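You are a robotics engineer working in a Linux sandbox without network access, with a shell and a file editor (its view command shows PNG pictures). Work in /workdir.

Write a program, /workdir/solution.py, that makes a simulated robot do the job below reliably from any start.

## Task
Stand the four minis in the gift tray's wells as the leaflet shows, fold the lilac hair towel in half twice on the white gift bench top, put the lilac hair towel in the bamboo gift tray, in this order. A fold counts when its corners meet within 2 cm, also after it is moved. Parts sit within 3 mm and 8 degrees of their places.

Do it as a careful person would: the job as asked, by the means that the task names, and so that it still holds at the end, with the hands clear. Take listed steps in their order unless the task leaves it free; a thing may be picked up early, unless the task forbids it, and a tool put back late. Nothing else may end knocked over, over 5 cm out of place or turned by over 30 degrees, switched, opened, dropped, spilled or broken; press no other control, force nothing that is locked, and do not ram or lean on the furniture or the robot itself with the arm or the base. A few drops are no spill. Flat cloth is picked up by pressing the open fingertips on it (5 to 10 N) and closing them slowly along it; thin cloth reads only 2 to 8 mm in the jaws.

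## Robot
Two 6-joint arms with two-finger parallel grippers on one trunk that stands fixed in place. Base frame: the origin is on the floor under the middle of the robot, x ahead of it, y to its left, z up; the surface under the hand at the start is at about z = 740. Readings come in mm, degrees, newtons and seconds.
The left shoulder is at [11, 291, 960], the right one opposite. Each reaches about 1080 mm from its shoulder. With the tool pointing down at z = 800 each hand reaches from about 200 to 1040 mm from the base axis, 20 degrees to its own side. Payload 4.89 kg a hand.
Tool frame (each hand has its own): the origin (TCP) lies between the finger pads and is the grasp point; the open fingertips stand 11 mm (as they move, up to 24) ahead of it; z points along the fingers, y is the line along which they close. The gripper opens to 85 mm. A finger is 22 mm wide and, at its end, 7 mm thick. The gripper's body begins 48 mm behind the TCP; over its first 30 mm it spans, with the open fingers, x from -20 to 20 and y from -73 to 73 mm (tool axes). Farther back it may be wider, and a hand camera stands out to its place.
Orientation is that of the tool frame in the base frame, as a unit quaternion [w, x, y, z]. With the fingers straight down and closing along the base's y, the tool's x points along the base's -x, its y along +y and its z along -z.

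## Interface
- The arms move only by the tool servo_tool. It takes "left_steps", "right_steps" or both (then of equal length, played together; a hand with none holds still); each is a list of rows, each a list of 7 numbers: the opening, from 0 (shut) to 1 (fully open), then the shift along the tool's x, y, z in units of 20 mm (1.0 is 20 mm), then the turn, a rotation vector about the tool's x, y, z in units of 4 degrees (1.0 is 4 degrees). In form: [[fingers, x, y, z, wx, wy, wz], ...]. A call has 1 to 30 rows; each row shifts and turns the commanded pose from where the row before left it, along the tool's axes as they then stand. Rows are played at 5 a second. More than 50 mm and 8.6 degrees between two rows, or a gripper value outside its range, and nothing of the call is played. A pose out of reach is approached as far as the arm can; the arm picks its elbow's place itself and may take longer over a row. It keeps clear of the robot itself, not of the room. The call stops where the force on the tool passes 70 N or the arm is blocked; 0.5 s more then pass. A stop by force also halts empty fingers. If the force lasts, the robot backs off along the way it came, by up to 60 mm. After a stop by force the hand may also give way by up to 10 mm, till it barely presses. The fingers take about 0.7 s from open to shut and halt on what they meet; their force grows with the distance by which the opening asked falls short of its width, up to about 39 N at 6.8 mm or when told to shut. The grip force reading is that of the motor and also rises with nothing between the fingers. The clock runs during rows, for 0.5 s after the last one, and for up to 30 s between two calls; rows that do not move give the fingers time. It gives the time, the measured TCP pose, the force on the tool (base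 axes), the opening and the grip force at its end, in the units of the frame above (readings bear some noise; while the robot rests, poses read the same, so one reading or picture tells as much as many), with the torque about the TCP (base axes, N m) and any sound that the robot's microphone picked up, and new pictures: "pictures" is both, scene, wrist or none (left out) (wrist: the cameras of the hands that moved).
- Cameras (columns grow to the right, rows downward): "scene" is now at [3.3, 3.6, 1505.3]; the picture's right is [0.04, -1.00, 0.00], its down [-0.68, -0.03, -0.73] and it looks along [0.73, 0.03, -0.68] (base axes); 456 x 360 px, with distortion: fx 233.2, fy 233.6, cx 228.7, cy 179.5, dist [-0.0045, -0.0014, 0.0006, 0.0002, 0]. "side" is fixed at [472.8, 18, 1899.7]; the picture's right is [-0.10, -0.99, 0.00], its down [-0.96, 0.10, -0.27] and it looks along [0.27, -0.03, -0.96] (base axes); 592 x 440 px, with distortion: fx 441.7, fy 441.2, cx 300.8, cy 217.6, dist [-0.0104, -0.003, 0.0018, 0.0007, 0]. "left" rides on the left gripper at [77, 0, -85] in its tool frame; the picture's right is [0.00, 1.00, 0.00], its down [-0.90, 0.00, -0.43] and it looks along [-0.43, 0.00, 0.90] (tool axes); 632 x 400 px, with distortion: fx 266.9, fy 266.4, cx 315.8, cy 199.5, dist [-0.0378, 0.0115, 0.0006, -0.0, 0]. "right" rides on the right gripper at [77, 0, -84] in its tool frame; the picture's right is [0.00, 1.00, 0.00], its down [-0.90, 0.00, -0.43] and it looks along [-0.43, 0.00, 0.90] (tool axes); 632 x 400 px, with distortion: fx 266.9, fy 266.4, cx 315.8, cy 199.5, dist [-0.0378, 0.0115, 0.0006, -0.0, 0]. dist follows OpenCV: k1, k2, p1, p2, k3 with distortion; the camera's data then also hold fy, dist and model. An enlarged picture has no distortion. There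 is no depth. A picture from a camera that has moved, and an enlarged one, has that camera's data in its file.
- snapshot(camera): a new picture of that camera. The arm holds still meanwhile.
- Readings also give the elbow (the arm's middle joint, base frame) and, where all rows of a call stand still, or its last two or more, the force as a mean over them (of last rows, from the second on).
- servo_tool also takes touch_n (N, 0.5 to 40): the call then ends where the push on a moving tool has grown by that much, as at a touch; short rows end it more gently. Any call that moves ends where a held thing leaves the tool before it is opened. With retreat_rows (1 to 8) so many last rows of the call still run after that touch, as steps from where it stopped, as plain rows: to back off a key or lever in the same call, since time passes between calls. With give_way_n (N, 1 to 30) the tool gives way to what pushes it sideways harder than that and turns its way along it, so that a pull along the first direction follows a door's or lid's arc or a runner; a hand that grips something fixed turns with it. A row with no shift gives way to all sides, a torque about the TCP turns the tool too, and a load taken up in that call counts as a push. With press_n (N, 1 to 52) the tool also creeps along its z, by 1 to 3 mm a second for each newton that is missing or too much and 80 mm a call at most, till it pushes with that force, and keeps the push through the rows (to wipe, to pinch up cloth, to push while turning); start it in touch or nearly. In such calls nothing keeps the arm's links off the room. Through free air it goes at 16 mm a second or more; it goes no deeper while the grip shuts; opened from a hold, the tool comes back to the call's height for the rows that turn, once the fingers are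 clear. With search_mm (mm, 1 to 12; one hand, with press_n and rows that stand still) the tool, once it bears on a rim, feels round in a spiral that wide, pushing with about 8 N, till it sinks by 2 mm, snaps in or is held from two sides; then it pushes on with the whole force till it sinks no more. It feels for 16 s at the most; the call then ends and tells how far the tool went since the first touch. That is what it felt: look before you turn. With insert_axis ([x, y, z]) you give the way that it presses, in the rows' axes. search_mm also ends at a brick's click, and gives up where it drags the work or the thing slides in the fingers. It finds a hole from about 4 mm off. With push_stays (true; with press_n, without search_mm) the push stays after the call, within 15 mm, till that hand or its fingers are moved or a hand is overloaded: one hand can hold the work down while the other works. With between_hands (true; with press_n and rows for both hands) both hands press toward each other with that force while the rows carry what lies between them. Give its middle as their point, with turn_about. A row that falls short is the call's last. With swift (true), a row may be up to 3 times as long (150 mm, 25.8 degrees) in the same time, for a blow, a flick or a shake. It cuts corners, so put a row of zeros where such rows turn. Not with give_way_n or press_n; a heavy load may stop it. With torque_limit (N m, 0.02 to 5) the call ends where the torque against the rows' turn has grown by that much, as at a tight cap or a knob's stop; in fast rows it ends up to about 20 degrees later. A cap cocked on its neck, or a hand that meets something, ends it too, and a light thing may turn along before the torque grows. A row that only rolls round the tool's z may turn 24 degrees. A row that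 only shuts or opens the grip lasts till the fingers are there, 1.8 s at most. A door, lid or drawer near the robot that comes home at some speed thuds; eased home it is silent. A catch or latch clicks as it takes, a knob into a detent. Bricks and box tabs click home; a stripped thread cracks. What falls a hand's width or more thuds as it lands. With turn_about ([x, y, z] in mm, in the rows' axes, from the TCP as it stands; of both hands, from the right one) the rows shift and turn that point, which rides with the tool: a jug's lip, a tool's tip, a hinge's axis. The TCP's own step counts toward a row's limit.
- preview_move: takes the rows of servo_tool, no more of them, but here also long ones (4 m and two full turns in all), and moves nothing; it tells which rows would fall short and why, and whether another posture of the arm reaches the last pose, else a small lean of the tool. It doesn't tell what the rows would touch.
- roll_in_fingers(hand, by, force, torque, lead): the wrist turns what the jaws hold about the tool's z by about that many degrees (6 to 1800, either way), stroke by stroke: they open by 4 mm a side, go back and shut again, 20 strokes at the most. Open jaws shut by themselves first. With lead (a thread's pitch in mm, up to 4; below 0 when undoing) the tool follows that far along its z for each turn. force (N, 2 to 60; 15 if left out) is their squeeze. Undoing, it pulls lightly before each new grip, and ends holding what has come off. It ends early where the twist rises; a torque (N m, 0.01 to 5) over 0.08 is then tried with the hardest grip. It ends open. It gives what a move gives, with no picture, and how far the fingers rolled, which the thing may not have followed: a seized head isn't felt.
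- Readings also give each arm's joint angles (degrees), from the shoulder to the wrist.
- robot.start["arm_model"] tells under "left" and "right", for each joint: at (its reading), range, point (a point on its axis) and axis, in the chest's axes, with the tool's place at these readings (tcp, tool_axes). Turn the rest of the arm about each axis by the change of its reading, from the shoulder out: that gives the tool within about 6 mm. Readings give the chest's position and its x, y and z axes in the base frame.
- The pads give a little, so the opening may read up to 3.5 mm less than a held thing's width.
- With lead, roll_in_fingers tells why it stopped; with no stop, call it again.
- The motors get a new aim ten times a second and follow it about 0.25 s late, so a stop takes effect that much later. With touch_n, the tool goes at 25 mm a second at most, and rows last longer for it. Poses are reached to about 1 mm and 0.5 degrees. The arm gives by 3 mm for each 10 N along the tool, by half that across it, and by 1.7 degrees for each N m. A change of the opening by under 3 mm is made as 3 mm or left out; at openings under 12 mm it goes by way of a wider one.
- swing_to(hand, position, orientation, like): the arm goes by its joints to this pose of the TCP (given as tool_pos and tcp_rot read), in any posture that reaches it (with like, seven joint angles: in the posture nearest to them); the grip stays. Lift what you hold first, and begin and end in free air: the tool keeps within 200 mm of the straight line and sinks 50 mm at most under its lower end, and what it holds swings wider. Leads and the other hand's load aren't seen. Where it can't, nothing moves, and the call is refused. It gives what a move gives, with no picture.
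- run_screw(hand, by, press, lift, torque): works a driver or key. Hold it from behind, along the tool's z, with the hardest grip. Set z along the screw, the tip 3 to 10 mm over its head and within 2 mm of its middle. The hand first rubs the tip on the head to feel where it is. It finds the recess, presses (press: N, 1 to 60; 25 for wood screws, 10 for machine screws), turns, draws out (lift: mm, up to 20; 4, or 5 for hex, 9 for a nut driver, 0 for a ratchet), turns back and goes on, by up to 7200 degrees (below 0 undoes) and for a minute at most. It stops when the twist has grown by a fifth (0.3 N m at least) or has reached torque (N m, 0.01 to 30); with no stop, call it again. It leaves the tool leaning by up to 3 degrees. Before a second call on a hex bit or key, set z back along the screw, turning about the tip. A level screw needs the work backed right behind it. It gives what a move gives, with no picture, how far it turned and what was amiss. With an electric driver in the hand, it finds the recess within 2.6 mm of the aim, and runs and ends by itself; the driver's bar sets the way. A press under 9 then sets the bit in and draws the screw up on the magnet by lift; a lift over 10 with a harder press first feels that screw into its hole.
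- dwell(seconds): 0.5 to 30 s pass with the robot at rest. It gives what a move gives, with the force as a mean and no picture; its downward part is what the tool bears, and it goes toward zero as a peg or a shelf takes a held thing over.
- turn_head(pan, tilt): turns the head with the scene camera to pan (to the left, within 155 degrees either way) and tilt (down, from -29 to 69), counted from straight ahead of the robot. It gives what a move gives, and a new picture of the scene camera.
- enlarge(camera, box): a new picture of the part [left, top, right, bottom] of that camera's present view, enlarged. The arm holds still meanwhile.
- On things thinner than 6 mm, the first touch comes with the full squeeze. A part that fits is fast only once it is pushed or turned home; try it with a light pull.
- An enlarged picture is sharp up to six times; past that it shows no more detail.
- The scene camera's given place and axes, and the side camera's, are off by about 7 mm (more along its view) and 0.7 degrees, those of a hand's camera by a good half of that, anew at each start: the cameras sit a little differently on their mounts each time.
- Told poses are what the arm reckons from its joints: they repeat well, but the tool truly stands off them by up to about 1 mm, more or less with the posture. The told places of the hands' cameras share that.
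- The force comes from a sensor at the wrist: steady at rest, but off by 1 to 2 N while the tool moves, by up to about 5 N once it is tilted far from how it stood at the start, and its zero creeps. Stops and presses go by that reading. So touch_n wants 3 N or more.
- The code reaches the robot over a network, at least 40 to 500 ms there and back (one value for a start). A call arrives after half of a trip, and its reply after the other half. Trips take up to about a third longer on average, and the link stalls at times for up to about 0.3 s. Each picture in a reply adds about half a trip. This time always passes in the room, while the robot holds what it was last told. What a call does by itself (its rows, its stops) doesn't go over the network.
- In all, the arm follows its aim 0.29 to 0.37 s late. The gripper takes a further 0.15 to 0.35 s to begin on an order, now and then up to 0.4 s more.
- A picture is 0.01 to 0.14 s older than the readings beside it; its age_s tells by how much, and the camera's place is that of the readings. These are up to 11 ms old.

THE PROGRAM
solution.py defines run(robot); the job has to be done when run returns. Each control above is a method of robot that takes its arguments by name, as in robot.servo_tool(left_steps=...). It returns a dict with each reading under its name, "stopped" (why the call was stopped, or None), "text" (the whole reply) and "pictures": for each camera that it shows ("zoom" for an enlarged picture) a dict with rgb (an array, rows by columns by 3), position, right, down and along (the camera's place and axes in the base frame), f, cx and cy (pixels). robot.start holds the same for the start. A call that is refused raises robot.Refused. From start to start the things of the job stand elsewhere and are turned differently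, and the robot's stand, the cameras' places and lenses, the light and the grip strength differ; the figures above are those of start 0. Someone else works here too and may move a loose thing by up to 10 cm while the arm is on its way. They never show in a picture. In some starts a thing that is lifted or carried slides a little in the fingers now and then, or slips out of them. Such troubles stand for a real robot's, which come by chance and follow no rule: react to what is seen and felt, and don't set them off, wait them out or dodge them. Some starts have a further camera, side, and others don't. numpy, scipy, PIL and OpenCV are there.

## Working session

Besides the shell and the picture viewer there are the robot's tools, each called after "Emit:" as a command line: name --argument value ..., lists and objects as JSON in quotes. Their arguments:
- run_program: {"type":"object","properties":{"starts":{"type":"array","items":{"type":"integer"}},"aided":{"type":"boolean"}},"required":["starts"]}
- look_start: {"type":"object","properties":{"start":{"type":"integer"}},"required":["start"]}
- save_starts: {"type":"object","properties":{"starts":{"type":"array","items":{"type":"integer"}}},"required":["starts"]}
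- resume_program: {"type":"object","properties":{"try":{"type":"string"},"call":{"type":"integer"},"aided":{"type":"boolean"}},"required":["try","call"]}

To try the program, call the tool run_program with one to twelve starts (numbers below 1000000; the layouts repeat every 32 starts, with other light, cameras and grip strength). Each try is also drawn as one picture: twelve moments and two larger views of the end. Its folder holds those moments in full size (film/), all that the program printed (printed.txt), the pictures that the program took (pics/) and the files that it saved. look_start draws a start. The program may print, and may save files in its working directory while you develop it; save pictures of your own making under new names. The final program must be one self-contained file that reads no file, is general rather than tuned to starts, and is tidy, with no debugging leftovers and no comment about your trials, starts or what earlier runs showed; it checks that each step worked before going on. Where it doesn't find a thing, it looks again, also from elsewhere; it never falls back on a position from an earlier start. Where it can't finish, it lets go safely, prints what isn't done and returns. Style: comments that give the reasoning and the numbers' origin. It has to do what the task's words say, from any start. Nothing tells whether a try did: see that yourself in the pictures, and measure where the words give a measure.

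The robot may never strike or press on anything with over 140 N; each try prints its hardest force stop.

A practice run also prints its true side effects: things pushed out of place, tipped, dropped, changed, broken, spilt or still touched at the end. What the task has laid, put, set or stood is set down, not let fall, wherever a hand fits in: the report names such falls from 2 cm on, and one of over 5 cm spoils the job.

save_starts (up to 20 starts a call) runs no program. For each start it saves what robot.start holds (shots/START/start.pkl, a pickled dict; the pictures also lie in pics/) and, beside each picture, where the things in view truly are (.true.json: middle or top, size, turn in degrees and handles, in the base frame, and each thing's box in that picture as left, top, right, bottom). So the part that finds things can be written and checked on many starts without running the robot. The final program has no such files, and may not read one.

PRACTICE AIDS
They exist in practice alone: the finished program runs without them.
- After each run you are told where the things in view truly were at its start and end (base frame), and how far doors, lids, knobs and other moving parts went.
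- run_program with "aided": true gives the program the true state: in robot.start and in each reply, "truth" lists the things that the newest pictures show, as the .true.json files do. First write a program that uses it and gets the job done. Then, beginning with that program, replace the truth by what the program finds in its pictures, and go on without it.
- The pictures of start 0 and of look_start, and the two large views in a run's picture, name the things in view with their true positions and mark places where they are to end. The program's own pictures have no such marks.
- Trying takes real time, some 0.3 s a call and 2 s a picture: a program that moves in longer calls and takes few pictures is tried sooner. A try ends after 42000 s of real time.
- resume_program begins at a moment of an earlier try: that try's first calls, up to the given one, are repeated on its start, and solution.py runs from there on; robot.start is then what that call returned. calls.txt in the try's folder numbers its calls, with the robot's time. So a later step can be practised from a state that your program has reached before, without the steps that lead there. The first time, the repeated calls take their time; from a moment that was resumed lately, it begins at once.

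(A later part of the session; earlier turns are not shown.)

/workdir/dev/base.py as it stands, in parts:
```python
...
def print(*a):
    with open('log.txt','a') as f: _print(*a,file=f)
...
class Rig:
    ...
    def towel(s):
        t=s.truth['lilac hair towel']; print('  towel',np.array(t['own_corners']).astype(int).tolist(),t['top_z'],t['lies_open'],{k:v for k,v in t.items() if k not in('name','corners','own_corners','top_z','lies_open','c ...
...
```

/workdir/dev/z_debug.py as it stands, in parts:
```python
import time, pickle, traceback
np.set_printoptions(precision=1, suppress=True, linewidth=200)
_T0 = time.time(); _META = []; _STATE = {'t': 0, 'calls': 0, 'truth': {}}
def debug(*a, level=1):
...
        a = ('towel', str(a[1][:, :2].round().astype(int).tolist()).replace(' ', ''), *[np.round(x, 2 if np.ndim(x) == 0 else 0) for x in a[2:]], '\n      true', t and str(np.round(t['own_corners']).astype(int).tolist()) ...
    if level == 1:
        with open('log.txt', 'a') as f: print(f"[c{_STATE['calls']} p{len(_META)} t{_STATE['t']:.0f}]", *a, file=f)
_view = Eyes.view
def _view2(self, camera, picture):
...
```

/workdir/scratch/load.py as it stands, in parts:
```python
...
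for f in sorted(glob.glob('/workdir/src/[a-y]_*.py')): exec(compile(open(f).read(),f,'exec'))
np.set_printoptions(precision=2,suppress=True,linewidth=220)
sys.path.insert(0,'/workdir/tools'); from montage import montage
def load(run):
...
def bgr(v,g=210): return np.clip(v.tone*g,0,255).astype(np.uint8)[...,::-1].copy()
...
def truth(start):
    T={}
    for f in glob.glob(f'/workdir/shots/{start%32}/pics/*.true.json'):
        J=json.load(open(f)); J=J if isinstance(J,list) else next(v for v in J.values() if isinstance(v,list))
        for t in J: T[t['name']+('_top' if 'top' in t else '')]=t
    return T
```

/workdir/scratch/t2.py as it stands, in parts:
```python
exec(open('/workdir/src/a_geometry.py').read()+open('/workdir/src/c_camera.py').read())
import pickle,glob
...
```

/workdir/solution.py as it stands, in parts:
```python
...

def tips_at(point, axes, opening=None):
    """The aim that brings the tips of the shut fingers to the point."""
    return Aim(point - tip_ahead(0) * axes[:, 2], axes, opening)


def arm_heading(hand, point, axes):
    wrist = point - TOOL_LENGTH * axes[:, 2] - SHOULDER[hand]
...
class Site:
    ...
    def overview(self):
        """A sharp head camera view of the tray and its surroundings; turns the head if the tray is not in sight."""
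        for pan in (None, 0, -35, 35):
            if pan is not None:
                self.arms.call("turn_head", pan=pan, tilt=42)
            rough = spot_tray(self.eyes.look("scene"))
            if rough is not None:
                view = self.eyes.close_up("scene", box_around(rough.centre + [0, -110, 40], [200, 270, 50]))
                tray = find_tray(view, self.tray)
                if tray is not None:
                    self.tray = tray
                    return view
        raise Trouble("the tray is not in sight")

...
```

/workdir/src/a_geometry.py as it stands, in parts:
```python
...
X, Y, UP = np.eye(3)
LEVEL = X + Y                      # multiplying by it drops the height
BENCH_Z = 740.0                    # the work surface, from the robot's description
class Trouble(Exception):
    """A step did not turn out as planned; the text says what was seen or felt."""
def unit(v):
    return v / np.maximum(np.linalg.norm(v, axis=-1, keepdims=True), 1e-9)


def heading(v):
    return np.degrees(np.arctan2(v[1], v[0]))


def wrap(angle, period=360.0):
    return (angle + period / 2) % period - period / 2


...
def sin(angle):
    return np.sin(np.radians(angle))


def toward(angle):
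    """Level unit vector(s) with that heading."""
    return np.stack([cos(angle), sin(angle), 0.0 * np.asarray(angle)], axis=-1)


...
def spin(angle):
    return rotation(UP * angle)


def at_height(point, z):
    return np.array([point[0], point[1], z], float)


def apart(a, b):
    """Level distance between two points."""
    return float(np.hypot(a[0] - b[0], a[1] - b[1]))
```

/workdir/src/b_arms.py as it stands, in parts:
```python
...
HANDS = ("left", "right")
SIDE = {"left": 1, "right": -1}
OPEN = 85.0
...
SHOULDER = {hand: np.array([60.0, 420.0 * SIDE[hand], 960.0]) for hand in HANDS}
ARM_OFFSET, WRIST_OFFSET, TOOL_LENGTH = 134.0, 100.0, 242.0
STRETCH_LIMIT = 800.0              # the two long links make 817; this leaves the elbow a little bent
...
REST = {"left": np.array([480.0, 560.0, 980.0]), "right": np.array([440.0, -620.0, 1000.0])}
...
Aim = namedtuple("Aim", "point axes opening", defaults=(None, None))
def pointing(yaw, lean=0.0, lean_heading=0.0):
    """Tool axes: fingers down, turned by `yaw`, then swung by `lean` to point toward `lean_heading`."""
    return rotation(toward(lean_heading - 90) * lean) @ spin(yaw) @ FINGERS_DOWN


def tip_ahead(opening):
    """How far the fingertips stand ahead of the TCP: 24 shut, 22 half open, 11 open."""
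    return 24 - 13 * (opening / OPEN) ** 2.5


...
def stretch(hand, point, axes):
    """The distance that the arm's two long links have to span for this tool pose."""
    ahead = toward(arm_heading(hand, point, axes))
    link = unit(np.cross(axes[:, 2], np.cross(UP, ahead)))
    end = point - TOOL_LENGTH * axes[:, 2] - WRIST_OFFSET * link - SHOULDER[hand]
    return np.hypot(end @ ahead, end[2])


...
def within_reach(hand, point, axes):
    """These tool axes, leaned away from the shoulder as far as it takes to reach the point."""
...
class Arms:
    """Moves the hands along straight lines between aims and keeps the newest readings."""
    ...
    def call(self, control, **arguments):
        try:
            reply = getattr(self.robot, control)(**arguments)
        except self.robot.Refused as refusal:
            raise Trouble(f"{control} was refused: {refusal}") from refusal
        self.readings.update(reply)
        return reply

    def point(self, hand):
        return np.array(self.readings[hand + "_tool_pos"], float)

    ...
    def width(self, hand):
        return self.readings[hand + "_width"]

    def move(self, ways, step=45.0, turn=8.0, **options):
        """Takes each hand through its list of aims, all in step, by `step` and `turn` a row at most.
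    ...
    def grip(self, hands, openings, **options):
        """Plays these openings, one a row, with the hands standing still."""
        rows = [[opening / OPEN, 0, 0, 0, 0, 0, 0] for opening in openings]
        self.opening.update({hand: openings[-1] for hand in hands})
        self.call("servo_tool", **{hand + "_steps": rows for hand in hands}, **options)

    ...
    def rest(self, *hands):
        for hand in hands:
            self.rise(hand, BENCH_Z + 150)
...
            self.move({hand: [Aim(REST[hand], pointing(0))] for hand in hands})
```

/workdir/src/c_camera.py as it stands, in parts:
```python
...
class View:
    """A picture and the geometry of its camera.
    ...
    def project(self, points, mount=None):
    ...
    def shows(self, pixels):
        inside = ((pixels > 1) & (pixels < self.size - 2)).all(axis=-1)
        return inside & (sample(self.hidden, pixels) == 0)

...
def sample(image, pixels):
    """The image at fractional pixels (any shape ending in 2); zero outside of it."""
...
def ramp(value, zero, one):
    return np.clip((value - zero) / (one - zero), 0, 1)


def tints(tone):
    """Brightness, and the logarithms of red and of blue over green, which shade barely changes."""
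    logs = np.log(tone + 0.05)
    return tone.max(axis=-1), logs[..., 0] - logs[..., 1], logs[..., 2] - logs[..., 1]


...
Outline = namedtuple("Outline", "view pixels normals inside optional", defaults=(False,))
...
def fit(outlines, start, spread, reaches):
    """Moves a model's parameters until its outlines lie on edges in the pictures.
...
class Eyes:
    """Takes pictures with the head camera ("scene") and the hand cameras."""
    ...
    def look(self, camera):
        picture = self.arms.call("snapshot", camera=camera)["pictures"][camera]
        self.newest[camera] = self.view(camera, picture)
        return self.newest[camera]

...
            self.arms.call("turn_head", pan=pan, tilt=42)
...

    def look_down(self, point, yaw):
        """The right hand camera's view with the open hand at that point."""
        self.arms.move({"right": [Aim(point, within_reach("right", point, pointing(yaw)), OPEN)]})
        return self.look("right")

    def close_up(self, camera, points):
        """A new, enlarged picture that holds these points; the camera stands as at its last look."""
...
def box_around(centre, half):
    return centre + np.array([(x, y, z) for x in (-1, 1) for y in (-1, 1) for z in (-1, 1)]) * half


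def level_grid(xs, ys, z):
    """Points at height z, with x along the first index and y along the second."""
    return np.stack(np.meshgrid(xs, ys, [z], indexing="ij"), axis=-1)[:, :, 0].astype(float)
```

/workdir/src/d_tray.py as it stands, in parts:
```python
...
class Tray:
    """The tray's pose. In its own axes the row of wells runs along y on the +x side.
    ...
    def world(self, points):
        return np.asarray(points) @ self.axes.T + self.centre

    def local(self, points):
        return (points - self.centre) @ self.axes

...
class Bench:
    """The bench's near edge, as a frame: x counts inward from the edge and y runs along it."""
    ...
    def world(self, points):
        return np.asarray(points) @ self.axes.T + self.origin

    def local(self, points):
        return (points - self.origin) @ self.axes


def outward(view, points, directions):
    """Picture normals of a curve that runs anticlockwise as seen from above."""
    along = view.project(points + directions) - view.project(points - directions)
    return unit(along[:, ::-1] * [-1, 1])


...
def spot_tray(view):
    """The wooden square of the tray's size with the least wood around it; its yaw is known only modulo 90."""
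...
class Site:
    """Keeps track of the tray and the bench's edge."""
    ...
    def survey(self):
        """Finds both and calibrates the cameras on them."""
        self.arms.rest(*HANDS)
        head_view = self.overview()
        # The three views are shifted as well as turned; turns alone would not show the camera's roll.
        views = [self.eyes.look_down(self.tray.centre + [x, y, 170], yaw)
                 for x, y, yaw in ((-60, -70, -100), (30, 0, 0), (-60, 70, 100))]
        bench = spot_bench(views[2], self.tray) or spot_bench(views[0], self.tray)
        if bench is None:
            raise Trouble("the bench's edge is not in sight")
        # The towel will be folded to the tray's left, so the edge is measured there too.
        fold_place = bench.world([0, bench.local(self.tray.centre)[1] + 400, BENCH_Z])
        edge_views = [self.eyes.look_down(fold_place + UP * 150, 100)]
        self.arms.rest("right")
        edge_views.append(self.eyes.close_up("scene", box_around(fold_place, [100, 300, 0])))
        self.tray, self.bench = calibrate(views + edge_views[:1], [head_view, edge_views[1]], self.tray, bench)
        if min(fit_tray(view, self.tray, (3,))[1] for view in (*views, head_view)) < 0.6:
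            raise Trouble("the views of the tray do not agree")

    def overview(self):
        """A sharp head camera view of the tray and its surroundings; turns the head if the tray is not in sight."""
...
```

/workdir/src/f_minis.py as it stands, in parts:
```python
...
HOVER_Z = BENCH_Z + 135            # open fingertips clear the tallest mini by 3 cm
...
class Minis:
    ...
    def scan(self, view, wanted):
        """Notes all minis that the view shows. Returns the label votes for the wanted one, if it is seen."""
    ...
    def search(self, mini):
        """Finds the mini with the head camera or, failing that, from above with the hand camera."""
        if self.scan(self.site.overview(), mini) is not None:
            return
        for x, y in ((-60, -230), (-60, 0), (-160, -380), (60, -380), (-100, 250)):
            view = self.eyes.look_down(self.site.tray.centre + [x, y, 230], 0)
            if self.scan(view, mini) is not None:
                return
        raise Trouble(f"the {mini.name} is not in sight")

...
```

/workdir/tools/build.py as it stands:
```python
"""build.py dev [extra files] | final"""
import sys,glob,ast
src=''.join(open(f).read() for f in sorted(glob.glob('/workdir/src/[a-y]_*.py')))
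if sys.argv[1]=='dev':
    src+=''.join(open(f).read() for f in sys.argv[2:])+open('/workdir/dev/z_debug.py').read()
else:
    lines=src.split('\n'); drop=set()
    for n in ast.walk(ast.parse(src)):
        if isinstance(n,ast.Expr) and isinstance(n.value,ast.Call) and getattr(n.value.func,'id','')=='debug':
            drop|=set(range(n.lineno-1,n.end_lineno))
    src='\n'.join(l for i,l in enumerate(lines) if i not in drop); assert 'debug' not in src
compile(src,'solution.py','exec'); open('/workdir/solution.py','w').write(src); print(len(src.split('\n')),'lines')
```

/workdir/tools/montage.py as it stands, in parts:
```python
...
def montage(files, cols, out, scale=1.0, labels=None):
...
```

View /workdir/scratch/m.png

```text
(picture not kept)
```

```bash
cd /workdir && cat > src/g_towel_seen.py <<'EOF'


# ---------------------------------------------------------------------------------------------
# Finding the towel
# ---------------------------------------------------------------------------------------------

TOWEL_LENGTH, TOWEL_WIDTH, LAYER = 436.0, 292.0, 6.3       # measured in pictures; LAYER is its thickness
NEAR_RIGHT, FAR_RIGHT, FAR_LEFT, NEAR_LEFT = range(4)
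NEAR, FAR = [NEAR_RIGHT, NEAR_LEFT], [FAR_RIGHT, FAR_LEFT]


def is_lilac(tone):
    """The towel's tint is (0.16, 0.33); nothing else on the bench is that blue."""
    _, red, blue = tints(tone)
    return ramp(blue, 0.1, 0.25) * ramp(red, 0.02, 0.08)


class Cloth:
    """The outline of the towel as it lies, folded or not: four corners in the bench's axes."""

    def __init__(self, corners):
        self.corners, self.middle = corners, corners.mean(axis=0)
        self.inward = corners[FAR] - corners[NEAR]
        across = corners[[NEAR_LEFT, FAR_LEFT]] - corners[[NEAR_RIGHT, FAR_RIGHT]]
        self.depths, self.widths = np.linalg.norm([self.inward, across], axis=2)
        self.yaw = heading((self.inward + np.cross(across, UP)).sum(axis=0))

    def moved(self, x):
        """Shifted by x[:2] and turned by x[2] about its middle."""
        return Cloth((self.corners - self.middle) @ spin(x[2]).T + self.middle + x * LEVEL)

    def with_depths(self, depths):
        """The same far edge, with the near corners that far from it."""
        corners = self.corners.copy()
        corners[NEAR] = corners[FAR] - unit(self.inward) * np.reshape(depths, (-1, 1))
        return Cloth(corners)

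    def surroundings(self):
        return np.vstack([box_around(corner, [35, 35, 20]) for corner in self.corners])


def spot_towel(view, bench):
    """The rectangle round the largest lilac patch; None if none is half as large as the folded towel."""
    cell = 3.0
    points = level_grid(np.arange(-90, 700, cell), np.arange(-800, 900, cell), BENCH_Z)
    lilac = is_lilac(sample(view.tone, view.project(bench.world(points + UP * LAYER)))) > 0.5
    _, labels = cv2.connectedComponents(cv2.morphologyEx(np.uint8(lilac), cv2.MORPH_OPEN, np.ones((3, 3))))
    patch = points[lilac & (labels == np.bincount(labels[lilac], minlength=1).argmax())]
    if len(patch) * cell ** 2 < TOWEL_LENGTH * TOWEL_WIDTH / 8:
        return None
    axes = spin(wrap(cv2.minAreaRect(np.float32(patch[:, :2]))[2], 90))
    (near, right, z), (far, left, _) = (patch @ axes).min(axis=0), (patch @ axes).max(axis=0)
    return Cloth(np.array([(near, right, z), (far, right, z), (far, left, z), (near, left, z)]) @ axes.T)


def fit_towel(view, bench, cloth_of, spread, thickness, sides=range(4)):
    """Fits the outline `cloth_of(x)`, or some of its sides. Returns it with its support.

    Side i runs from corner i to the next. The camera sees the lower edge of a side that faces
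    it and the upper edge of the others, which at its slant makes a millimetre for each one of height.
    """
    along = np.linspace(0.04, 0.96, 50)[:, None]

    def side(x, index):
        start, end = bench.world(cloth_of(x).corners[[index, (index + 1) % 4]])
        faces_away = np.cross(end - start, UP) @ (view.eye - start) < 0
        return start + (end - start) * along + UP * thickness * faces_away, unit(end - start)

    def outlines(x, _):
        for index in sides:
            yield Outline(view, lambda p, index=index: view.project(side(p, index)[0]),
                          outward(view, *side(x, index)), lambda tone: tone @ [0, -6, 6])

    x, support = fit(outlines, np.zeros(len(spread)), spread, (24, 12, 6, 4))
    return cloth_of(x), support
EOF
cat > src/h_towel.py <<'EOF'


# ---------------------------------------------------------------------------------------------
# Folding the towel and laying it in the tray
# ---------------------------------------------------------------------------------------------

OVERHANG = 26.0                    # a hem stands out this far over the bench's edge without drooping
FACING = (0.0, -90.0, -180.0)      # after 0, 1 and 2 folds: where the free edges have to point for the next grip
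FULL_GRIP = (1.5, 3.7, 7.5)        # the least opening that 1, 2 and 4 layers read between the pads


class Towel:
    """Folds the towel and carries it.

    A pinch from above makes a pleat and leaves the hem's place to chance. So the towel is slid
    under the fingertips till a hem stands out over the bench's edge, and is taken there by its
    faces. Points and headings in this class are in the bench's axes.
    """

    def __init__(self, arms, eyes, site):
        self.arms, self.eyes, self.site = arms, eyes, site
        self.folds = 0
        self.facing = 0.0          # the heading from the last crease to the free edges

    def aim(self, hand, tips, axes, opening=None):
        """The aim that brings the fingertips to that point, leaning further if the arm's reach calls for it."""
        tips, axes = self.site.bench.world(tips), self.site.bench.axes @ axes
        ahead = tip_ahead(opening or 0)
        axes = within_reach(hand, tips - ahead * axes[:, 2], axes)
        return Aim(tips - ahead * axes[:, 2], axes, opening)

    def tips(self, hand):
        return self.site.bench.local(self.arms.point(hand) + tip_ahead(0) * self.arms.axes(hand)[:, 2])

    def withdraw(self):
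        """The right hand goes first, since it may stand in the left one's way."""
        for hand in ("right", "left"):
            self.arms.rest(hand)

    def measure(self, lift=0.0):
        """The towel's outline, `lift` above the bench, as the head camera sees it with the hands out of the way."""
        self.withdraw()
        bench = self.site.bench
        for view in self.eyes.look_around():
            rough = spot_towel(view, bench)
            if rough is not None and view.shows(view.project(bench.world(rough.surroundings()))).all():
                view = self.eyes.close_up("scene", bench.world(rough.surroundings()))
                cloth, support = fit_towel(view, bench, lambda x: Cloth(rough.corners + np.c_[x.reshape(4, 2), [lift] * 4]),
                                           [20] * 8, LAYER * 2 ** self.folds)
                debug("towel", bench.world(cloth.corners), cloth.depths, cloth.widths, round(support, 2))
                self.facing += wrap(cloth.yaw - self.facing, 90)
                return cloth
        raise Trouble("the towel is not in sight")

    def pressing_places(self, cloth):
        """Where each hand presses to slide the towel, and its yaw. Two hands steer better, where they have room."""
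        ahead, across = toward(self.facing), toward(self.facing + 90)
        if self.folds == 0:
            # Near the leading hem, so that most of the cloth is pulled rather than pushed.
            places = {hand: cloth.middle - 65 * ahead + 140 * SIDE[hand] * across for hand in HANDS}
            return {hand: (place, heading(place - self.site.bench.local(SHOULDER[hand]))) for hand, place in places.items()}
        if self.folds == 1:
            return {hand: (cloth.middle + 120 * SIDE[hand] * across, self.facing + 90) for hand in HANDS}
        return {"left": (cloth.middle, self.facing + 90)}

    def plan_slide(self, cloth, turn, hem):
        """Shifts and turns that bring the near hem to x = `hem`, keeping the towel on the bench and off the tray."""
        tray_side = self.site.bench.local(self.site.tray.corners())[:, 1].max()
        # Flat, it leaves room for the right hand's camera beside the tray. As a strip it reaches back
        # beside the leaflet, which is wider than the tray. Both arms reach it well from y = 150 to 200.
        least = max(tray_side + (290, 195, 170)[self.folds], 150)
        y = np.clip(cloth.middle[1], least, max(least + 10, 200))
        goal = np.array([hem - cloth.moved(UP * turn).corners[:, 0].min(), y - cloth.middle[1], turn])
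        stations = np.linspace(0, goal, 2 + int(abs(turn) / 6))[1:]
        for station in stations:
            station[:2] += np.maximum([hem, tray_side + 35] - cloth.moved(station).corners[:, :2].min(axis=0), 0)
        stations[-1, 0] += hem - np.sort(cloth.moved(stations[-1]).corners[:, 0])[:2].mean()
        return stations

    def slide(self, cloth, stations):
        """Presses the open fingertips on the towel and takes it through the stations."""
        bench, places = self.site.bench, self.pressing_places(cloth)
        for lean in range(0, 50, 5):
            # Both fingertips start just above where they will have squeezed the layers to half.
            z = BENCH_Z + 6 + LAYER / 2 * 2 ** self.folds + 11 * sin(lean)
            ways = {hand: [] for hand in places}
            for hand, (place, yaw) in places.items():
                for x in (np.zeros(3), *stations):
                    tips = bench.world(at_height(cloth.middle + spin(x[2]) @ (place - cloth.middle) + x, z))
                    axes = bench.axes @ pointing(yaw + x[2], lean, yaw + x[2])
                    ways[hand].append(Aim(tips - tip_ahead(OPEN) * axes[:, 2], axes, OPEN))
            if all(stretch(hand, *aim[:2]) < STRETCH_LIMIT - 10 for hand, way in ways.items() for aim in way):
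                break
        debug("slide", stations[-1], lean)
        for hand, (first, *_) in ways.items():
            above = at_height(first.point, HOVER_Z)
            self.arms.move({hand: [Aim(above, within_reach(hand, above, first.axes), OPEN)]})
        self.arms.move({hand: way[:1] for hand, way in ways.items()}, step=30)
        self.arms.grip(ways, [OPEN] * 8, press_n=5)
        self.facing += stations[-1, 2]
        self.arms.move({hand: [Aim(at_height(aim.point, self.arms.point(hand)[2]), aim.axes) for aim in way[1:]]
                        for hand, way in ways.items()}, step=18, turn=6.5, press_n=5)

    def bring_to_edge(self):
        """Slides the towel till the hem to be taken stands out over the edge. Returns its outline there.

        A hem that stands out bends down and cannot be measured. So the towel is first squared
        up and measured just inside the edge; after the last pull its far edge tells where the hem is.
        """
        depths = None
        for _ in range(6):
            cloth = self.measure()
            turn = FACING[self.folds] - self.facing
            if abs(turn) > 5 or not -OVERHANG - 15 < cloth.corners[NEAR, 0].mean() < 25:
                depths = None
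            elif cloth.corners[NEAR, 0].min() > -10:
                depths = cloth.depths
            if depths is not None:
                cloth = cloth.with_depths(depths)
                debug("hem", cloth.corners[NEAR, 0], turn)
                if np.abs(cloth.corners[NEAR, 0] + OVERHANG).max() < 5:
                    return cloth
            self.slide(cloth, self.plan_slide(cloth, turn, 4 if depths is None else -OVERHANG))
        raise Trouble("the towel does not come to lie at the bench's edge")

    def scoop(self, places):
        """Takes the hem at these y: one finger goes under it, then the hand rises as the jaws shut."""
        ways = {}
        for hand, y in places.items():
            # As flat as it can be, unless that brings the wrist too near to the arm's own base.
            lean = 62
            while apart(self.site.bench.world([-45 - (TOOL_LENGTH + 24) * sin(lean), y, 0]), SHOULDER[hand]) < 280:
                lean -= 1
            axes = pointing(90, lean)
            # The lower fingertip's way as (x, z, opening): in under any droop, and up to the cloth's middle.
            low, top = BENCH_Z - (43, 43, 32)[self.folds], BENCH_Z + (4, 4, 8)[self.folds]
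            way = [(-42, low + 120, OPEN), (-42, low, OPEN), (-6, low, OPEN), (-6, low + 20, OPEN)]
            way += [(-6 + 2 * s, np.interp(s, (0, 0.77), (low + 20, top)), OPEN * (1 - s))
                    for s in (*np.linspace(0, 1, 10)[1:], 1, 1)]
            ways[hand] = [self.aim(hand, [x, y, z] + unit(np.cross(axes[:, 2], Y)) * opening / 2, axes, opening)
                          for x, z, opening in way]
            self.arms.move({hand: [ways[hand][0]._replace(axes=self.site.bench.axes @ pointing(90, 45))]})
        self.arms.move({hand: way[1:4] for hand, way in ways.items()}, step=35)
        self.arms.move({hand: way[4:] for hand, way in ways.items()})
        self.check_grip(places)

    def check_grip(self, hands):
        debug("grip", [self.arms.width(hand) for hand in hands], [self.tips(hand) for hand in hands])
        for hand in hands:
            if self.arms.width(hand) < FULL_GRIP[self.folds]:
                raise Trouble(f"the {hand} hand does not hold all of the towel's hem")

    def carry(self, ways, step):
        """Takes the shut fingertips through these (point, tool axes)."""
        self.arms.move({hand: [self.aim(hand, *station) for station in way] for hand, way in ways.items()}, step=step)
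        self.check_grip(ways)

    def fold(self):
        """Lays the near hem on the far one."""
        self.site.overview()
        cloth, bench = self.bring_to_edge(), self.site.bench
        # Each hand's near corner, how far to the left of it the hand holds, and the corner that it is to meet.
        # The strip is narrow enough for one hand, and all four of its corners lie on its right side.
        holds = ({"left": (NEAR_LEFT, -22, FAR_LEFT), "right": (NEAR_RIGHT, 22, FAR_RIGHT)},
                 {"left": (NEAR_RIGHT, 62, FAR_RIGHT)})[self.folds]
        self.scoop({hand: cloth.corners[near, 1] + inset for hand, (near, inset, _) in holds.items()})
        taken = {hand: self.tips(hand) for hand in holds}

        # The near half is drawn up and back. That ends all sliding, and brings the far hem well within reach.
        free = cloth.depths.mean() / 2 - OVERHANG - 11
        raised = {hand: np.array([-0.66 * free, tips[1], BENCH_Z + 5 + 0.72 * free]) for hand, tips in taken.items()}
        self.carry({hand: [(0.7 * taken[hand] + 0.3 * raised[hand], pointing(90, 45)), (raised[hand], pointing(90, 28))]
                    for hand in holds}, step=25)
        expected = cloth.moved(-X * (free - 5)).with_depths(100)
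        view = self.eyes.close_up("scene", bench.world(expected.surroundings()))
        lying, support = fit_towel(view, bench, expected.moved, [20, 20, 3], LAYER * 2 ** self.folds, sides=range(3))
        debug("towel", bench.world(lying.corners), lying.middle - expected.middle, round(support, 2))

        ways = {}
        for hand, (near, _, far) in holds.items():
            bite, inset, _ = taken[hand] - cloth.corners[near]
            trim = ((-3, 4 * SIDE[hand]), (1, 2))[self.folds]
            goal = at_height(lying.corners[far] + [trim[0] - bite, trim[1] + inset, 0], BENCH_Z + (22, 28)[self.folds])
            ways[hand] = [(raised[hand] + (goal - raised[hand]) * s + UP * 0.2 * cloth.depths.mean() * sin(180 * s),
                           pointing(90, 28 - 34 * s)) for s in np.linspace(0, 1, 16)[1:]]
        self.carry(ways, step=45)
        self.arms.grip(holds, [20, 45])
        self.arms.move({hand: [Aim(self.arms.point(hand) + [12, 0, 15], pointing(90)), Aim(self.arms.point(hand) + UP * 90)]
                        for hand in holds})
        self.folds, self.facing = self.folds + 1, 0.0

    def lay_in_tray(self):
        """Lifts the folded towel by its free ends, and lays it down along the tray's compartment, crease first."""
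        self.site.overview()
        cloth = self.bring_to_edge()
        self.site.overview()
        self.scoop({"right": cloth.corners[NEAR_LEFT, 1] - 62})
        taken, hanging = self.tips("right"), 195
        self.carry({"right": [(taken + UP * 60, pointing(90, 55)), (taken + [60, 0, hanging + 50], pointing(90, 25)),
                              (taken + [60, -40, hanging + 110], pointing(90, 25))]}, step=25)
        tray, bench = self.site.tray, self.site.bench
        course = wrap(tray.yaw - bench.yaw + 135, 180) - 45
        middle = bench.local(tray.world([Tray.BAY_X, 0, Tray.FLOOR])) + toward(course + 90) * (taken[1] - cloth.middle[1])

        def station(along, z, lean):
            return middle + toward(course) * along + UP * z, pointing(90 + course, lean, course)

        self.carry({"right": [station(100, hanging + 110, 25), station(130, hanging + 30, 25)]}, step=30)
        self.carry({"right": [station(100, hanging + 5, 25), station(60, hanging - 30, 25), station(15, hanging - 75, 28),
                              station(-42, 65, 32), station(-77, 22, 35)]}, step=15)
        self.arms.grip(["right"], [22, 28])
        self.arms.move({"right": [self.aim("right", *station(*way)) for way in ((-95, 42, 35), (-122, 80, 35), (-200, 200, 30))]}, step=20)
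        cloth = self.measure(Tray.FLOOR)
        debug("in tray", tray.local(bench.world(cloth.corners))[:, :2].round().tolist())
EOF
python3 - <<'EOF'
import sys; sys.path.insert(0,'/workdir/tools'); from sub import sub
sub('c_camera.py','''    def look_down(self''','''    def look_around(self):
        """Head camera views: as the head stands, then turned ahead and to either side."""
        yield self.look("scene")
        for pan in (0, -30, 30):
            self.arms.call("turn_head", pan=pan, tilt=42)
            yield self.look("scene")

    def look_down(self''')
sub('d_tray.py','''        for pan in (None, 0, -35, 35):
            if pan is not None:
                self.arms.call("turn_head", pan=pan, tilt=42)
            rough = spot_tray(self.eyes.look("scene"))
''','''        self.arms.rest("right")
        for view in self.eyes.look_around():
            rough = spot_tray(view)
''')
sub('f_minis.py','''        self.arms.rest("right")
        if self.scan(self.site''','''        if self.scan(self.site''')
sub('b_arms.py','''        self.move({hand: [Aim(REST[hand], pointing(0))] for hand in hands})''','''        if any(np.linalg.norm(self.point(hand) - REST[hand]) > 5 for hand in hands):
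            self.move({hand: [Aim(REST[hand], pointing(0))] for hand in hands})''')
sub('b_arms.py','''def tips_at(point, axes, opening=None):
    """The aim that brings the tips of the shut fingers to the point."""
    return Aim(point - tip_ahead(0) * axes[:, 2], axes, opening)


''','')
sub('dev/z_debug.py','''    if level == 1:
''','''    if a[0] == 'towel':
        t = _STATE['truth'].get('lilac hair towel')
        a = ('towel', str(a[1][:, :2].round().astype(int).tolist()).replace(' ', ''), *[np.round(x, 2 if np.ndim(x) == 0 else 0) for x in a[2:]], '\\n      true', t and str(np.round(t['own_corners']).astype(int).tolist()).replace(' ', ''), t and t['top_z'])
    if level == 1:
''')
sub('dev/z_debug.py','precision=2','precision=1')
EOF
grep -n tips_at src/*.py
cat > dev/only_towel.py <<'EOF'


def run(robot):
    arms = Arms(robot); eyes = Eyes(arms); site = Site(arms, eyes); towel = Towel(arms, eyes, site)
    site.survey()
    towel.fold(); towel.fold(); towel.lay_in_tray()
EOF
cat > scratch/t13.py <<'EOF'
exec(open('/workdir/scratch/load.py').read())
d='/workdir/runs/011_start0/pics/'; b=Bench(600,0)
def V(n,w=None):
    J=json.load(open(d+n+'.json')); return View(dict(J,rgb=cv2.imread(d+n+'.png')[...,::-1]),np.zeros(6),w)
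w=V('000_scene').white
for n,f in (('009_zoom',0),('020_zoom',1),('031_zoom',1),('042_zoom',2),('051_zoom',2),('066_zoom',2)):
    v=V(n,w); r=spot_towel(v,b); c,s=fit_towel(v,b,lambda x:Cloth(r.corners+np.c_[x.reshape(4,2),[0]*4]),[20]*8,LAYER*2**f)
    print(n,b.world(c.corners)[:,:2].round().tolist(),c.depths,c.widths,round(c.yaw,1),s)
EOF
python3 scratch/t13.py
```

```text
009_zoom [[579.0, 15.0], [866.0, 16.0], [874.0, 443.0], [582.0, 446.0]] [286.89 292.13] [430.88 427.49] -0.5 0.98
020_zoom [[632.0, 18.0], [765.0, 20.0], [765.0, 442.0], [629.0, 451.0]] [132.55 136.21] [433.35 422.5 ] -0.1 0.825
031_zoom [[572.0, 89.0], [995.0, 85.0], [1007.0, 229.0], [580.0, 231.0]] [422.93 426.8 ] [141.97 143.8 ] -1.2 0.935
042_zoom [[635.0, 81.0], [833.0, 81.0], [835.0, 221.0], [641.0, 221.0]] [198.38 194.21] [140.22 140.09] -0.7 0.92
051_zoom [[588.0, 72.0], [783.0, 84.0], [781.0, 229.0], [567.0, 219.0]] [195.91 214.07] [147.87 144.91] 3.7 0.96
066_zoom [[709.0, -202.0], [919.0, -194.0], [912.0, -53.0], [712.0, -62.0]] [210.36 200.51] [140.52 141.35] 1.6 0.935
```

```bash
cd /workdir && python3 tools/build.py dev dev/only_towel.py
```

```text
1562 lines
```

Emit:
run_program --starts '[14]' --aided true

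```text
start 14: the program ran to its end; ended at 172 s after 73 calls; force stops 0; side effects: gift towel is still touched; picture: runs/019_start14/film.png
truly, at the start (base frame, mm): bamboo gift tray middle [788.0, -114.0, 756.0], turned -89.0 degrees; green mini shampoo bottle middle [852.0, -365.0, 784.0], turned 55.0 degrees; orange mini conditioner bottle middle [786.0, -411.0, 784.0], turned -116.0 degrees; brown mini hair oil bottle middle [741.0, -324.0, 774.0], turned 116.0 degrees; pink mini hair mask jar middle [673.0, -324.0, 763.0], turned -108.0 degrees; lilac hair towel middle [842.0, 342.0, 743.0], its own corners [[661.0, 153.0, 743.0], [948.0, 101.0, 743.0], [1027.0, 532.0, 743.0], [732.0, 583.0, 745.0]], 99% lying open; white gift bench top top [910.0, 100.0, 740.0], turned -90.0 degrees; bamboo gift tray top [787.0, -82.0, 746.0], turned -89.0 degrees
truly, at the end (base frame, mm): bamboo gift tray middle [788.0, -114.0, 756.0], turned -89.0 degrees; green mini shampoo bottle middle [852.0, -365.0, 784.0], turned 55.0 degrees; orange mini conditioner bottle middle [786.0, -411.0, 784.0], turned -116.0 degrees; brown mini hair oil bottle middle [741.0, -324.0, 774.0], turned 116.0 degrees; pink mini hair mask jar middle [673.0, -324.0, 763.0], turned -108.0 degrees; lilac hair towel middle [782.0, 227.0, 745.0], its own corners [[573.0, 150.0, 725.0], [581.0, 158.0, 715.0], [1000.0, 160.0, 743.0], [995.0, 154.0, 750.0]], 49% lying open; white gift bench top top [910.0, 100.0, 740.0], turned -90.0 degrees; bamboo gift tray top [787.0, -82.0, 746.0], turned -89.0 degrees; gift set leaflet middle [1094.0, -83.0, 873.0], turned -90.0 degrees
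aths.items()}, options):
       ~~~~~~~~~^^^^^^^^^^^^^^^^^^^^^^^^^^^^^^^^^^^^^^^^^^^^^^^^^^^^^^^^^^^^^^^^^^^^^^^^^
  File "solution.py", line 218, in play
    raise Trouble(f"the {hand} hand fell short of {np.round(path[-1].point)}")
<run_path>.Trouble: the right hand fell short of [665. 230. 890.]
```

```bash
cd /workdir && cat > tools/log.sh <<'EOF'
#!/bin/bash
# log.sh RUN [FROM_LINE]
grep -vE '^(  File|    [a-z~^ ]*[~^]|Traceback|    (self|towel|try|if|raise|cloth|return|step))' /workdir/runs/$1/log.txt | tail -n +${2:-1} | sed -E 's/array//g; s/ +/ /g' | cut -c1-${3:-220}
EOF
chmod +x tools/log.sh; tools/log.sh 019_start14; ls runs/019_start14/film
```

```text
[c13 p7 t25] calibrated [ 787.6 -113.2 -88.9 599.9 -0.1 3.8 -0.5 -3.8 -0.1 -0.3 -0. -0.4 -4. -18.6 -0.2 -0.4 -0.5] 0.9494949494949495
[c17 p11 t25] towel [[670,152],[941,104],[1024,530],[737,583]] [276. 292.] [436. 434.] 0.98 
 true [[661,153,743],[948,101,743],[1027,532,743],[732,583,745]] 752.0
[c17 p11 t25] slide [-96.8 -17.9 9.9] 10
[c28 p13 t58] towel [[609,111],[897,110],[897,542],[604,543]] [288. 294.] [432. 433.] 0.99 
 true [[602,110,743],[898,108,743],[898,544,743],[600,543,744]] 746.0
[c28 p13 t58] hem [9. 3.] -0.198435737687376
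[c28 p13 t58] slide [-32. -2.2 -0.2] 0
[c39 p15 t83] towel [[565,110],[865,109],[866,540],[565,543]] [300. 301.] [432. 432.] 0.98 
 true [[577,109,722],[866,106,743],[867,542,743],[574,542,726]] 746.0
[c39 p15 t83] hem [-22.6 -28. ] 0.09853438399623826
[c43 p15 t99] grip [3.7, 3.1] [([ -4.3, 520.6, 744.6]), ([ -4.7, 132.2, 744. ])]
[c44 p15 t101] grip [3.1, 3.1] [([-71.8, 520.4, 822.1]), ([-71.5, 132.2, 823.3])]
[c45 p16 t101] towel [[670,109],[770,108],[771,540],[671,541]] [ 8. -1. 0.] 0.58 
 true [[515,114,850],[770,106,743],[770,545,743],[514,538,850]] 850.0
[c46 p16 t105] grip [3.1, 3.1] [([143.3, 523. , 760.8]), ([149.6, 126.2, 761.9])]
[c56 p20 t123] towel [[640,109],[767,108],[771,540],[635,546]] [128. 136.] [437. 432.] 0.81 
 true [[779,108,752],[770,106,743],[770,545,743],[776,540,750]] 760.0
[c56 p20 t123] slide [118.5 -96.2 -89.8] 5
[c67 p22 t155] towel [[616,160],[1036,167],[1038,313],[616,303]] [420. 423.] [143. 146.] 0.81 
 true [[608,149,752],[606,158,743],[1042,171,743],[1038,164,750]] 760.0
[c67 p22 t155] hem [16.1 15.3] -0.857811151765759
[c67 p22 t155] slide [-41.7 -6.5 -0.9] 10
[c73 p22 t172] t: 172.2
left_tool_pos: [904.4, 229.0, 756.8]
left_tcp_rot: [0.085, 0.002, 0.996, -0.001]
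left_contact_force: [2.6, 0.4, 8.7]
left_ft_torque: [0.03, 0.13, -0.01]
left_width: 85.7
left_finger_force: 0.9
left_joint angles: [4.0, 61.1, 0.0, 57.5, 128.3, 90.5, 3.8]
left_elbow: [431.0, 387.1, 1165.0]
right_tool_pos: [663.8, 229.4, 880.1]
right_tcp_rot: [0.086, 0.003, 0.996, -0.002]
right_contact_force: [-0.8, -0.9, -0.3]
right_ft_torque: [0.15, -0.11, 0.0]
right_width: 85.3
right_finger_force: 0.1
right_joint angles: [40.2, 59.2, 0.0, 41.3, 107.9, 96.5, 40.1]
right_elbow: [334.0, -179.0, 1176.9]
right hand out of reach, approached as far as the arm can: row 3 (row 3: the arm would meet the other arm; short by 6.0 mm and 0.0 degrees)
right joints allow a turn about the tool's z of: [0.0, 0.0]
chest position: [-0.1, -0.2, 959.9]
chest axes: [[1.0, 0.0, 0.0003], [0.0, 1.0, 0.0001], [-0.0003, -0.0001, 1.0]]
head pan, tilt: [5.0, 44.8]
[c73 p22 t172] Traceback (most recent call last):
<run_path>.Trouble: the right hand fell short of [665. 230. 890.]

[c73 p22 t172] end, real 681
00_0s.png
01_9s.png
02_26s.png
03_38s.png
04_58s.png
05_70s.png
06_93s.png
07_105s.png
08_123s.png
09_132s.png
10_155s.png
11_172s.png
```

```bash
cd /workdir && cat > scratch/t14.py <<'EOF'
# crops round the true corners, with the true corner marked
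exec(open('/workdir/scratch/load.py').read())
V=load(sys.argv[1]); ims=[]
for i in map(int,sys.argv[2:]):
    v=V[i]; C=np.array(v.truth['lilac hair towel']['own_corners']); im=bgr(v,230)
    for p in v.project(C): cv2.circle(im,tuple(np.round(p).astype(int).tolist()),1,(0,255,0),-1)
    ims.append(cv2.resize(im,None,fx=1.4,fy=1.4,interpolation=cv2.INTER_CUBIC))
montage(ims,2,'scratch/m.png',1)
EOF
python3 scratch/t14.py 019_start14 13 16 20 22
```

```text
(no output)
```

View /workdir/scratch/m.png

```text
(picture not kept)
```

```bash
cd /workdir && python3 - <<'EOF'
import sys; sys.path.insert(0,'/workdir/tools'); from sub import sub
g='g_towel_seen.py'; h='h_towel.py'
sub(g,'''    Side i runs from corner i to the next. The camera sees the lower edge of a side that faces
    it and the upper edge of the others, which at its slant makes a millimetre for each one of height.
''','''    Side i runs from corner i to the next. What shows as an edge is that of the top face, and at the
    head camera's slant each millimetre of its height makes one in the place, so `thickness` matters.
''')
sub(g,'''        faces_away = np.cross(end - start, UP) @ (view.eye - start) < 0
        return start + (end - start) * along + UP * thickness * faces_away, unit(end - start)''','''        return start + (end - start) * along + UP * thickness, unit(end - start)''')
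sub(g,'LAYER = 436.0, 292.0, 6.3 ','LAYER = 436.0, 292.0, 5.8 ')
sub(g,'''heading((self.inward + np.cross(across, UP)).sum(axis=0))''','''heading(self.depths @ self.inward + self.widths @ np.cross(across, UP))     # long sides count most''')
sub(h,'''np.abs(cloth.corners[NEAR, 0] + OVERHANG).max() < 5:''','''abs(cloth.corners[NEAR, 0].mean() + OVERHANG) + abs(sin(turn)) * cloth.widths[0] / 2 < 6:''')
sub(h,'''        """The right hand goes first, since it may stand in the left one's way."""
        for hand in ("right", "left"):
''','''        """The right hand goes first, and sidles out, since the left forearm may pass over it."""
        point = self.arms.point("right")
        if point[2] < BENCH_Z + 50:
            self.arms.move({"right": [Aim(point + UP * 45), Aim(at_height(point - [50, 60, 0], BENCH_Z + 150))]})
        for hand in ("right", "left"):
''')
sub(h,'(-3, 4 * SIDE[hand])','(-3, 6 * SIDE[hand])')
sub(h,'OVERHANG = 26.0','OVERHANG = 25.0')
EOF
python3 tools/build.py dev dev/only_towel.py
```

```text
1564 lines
```

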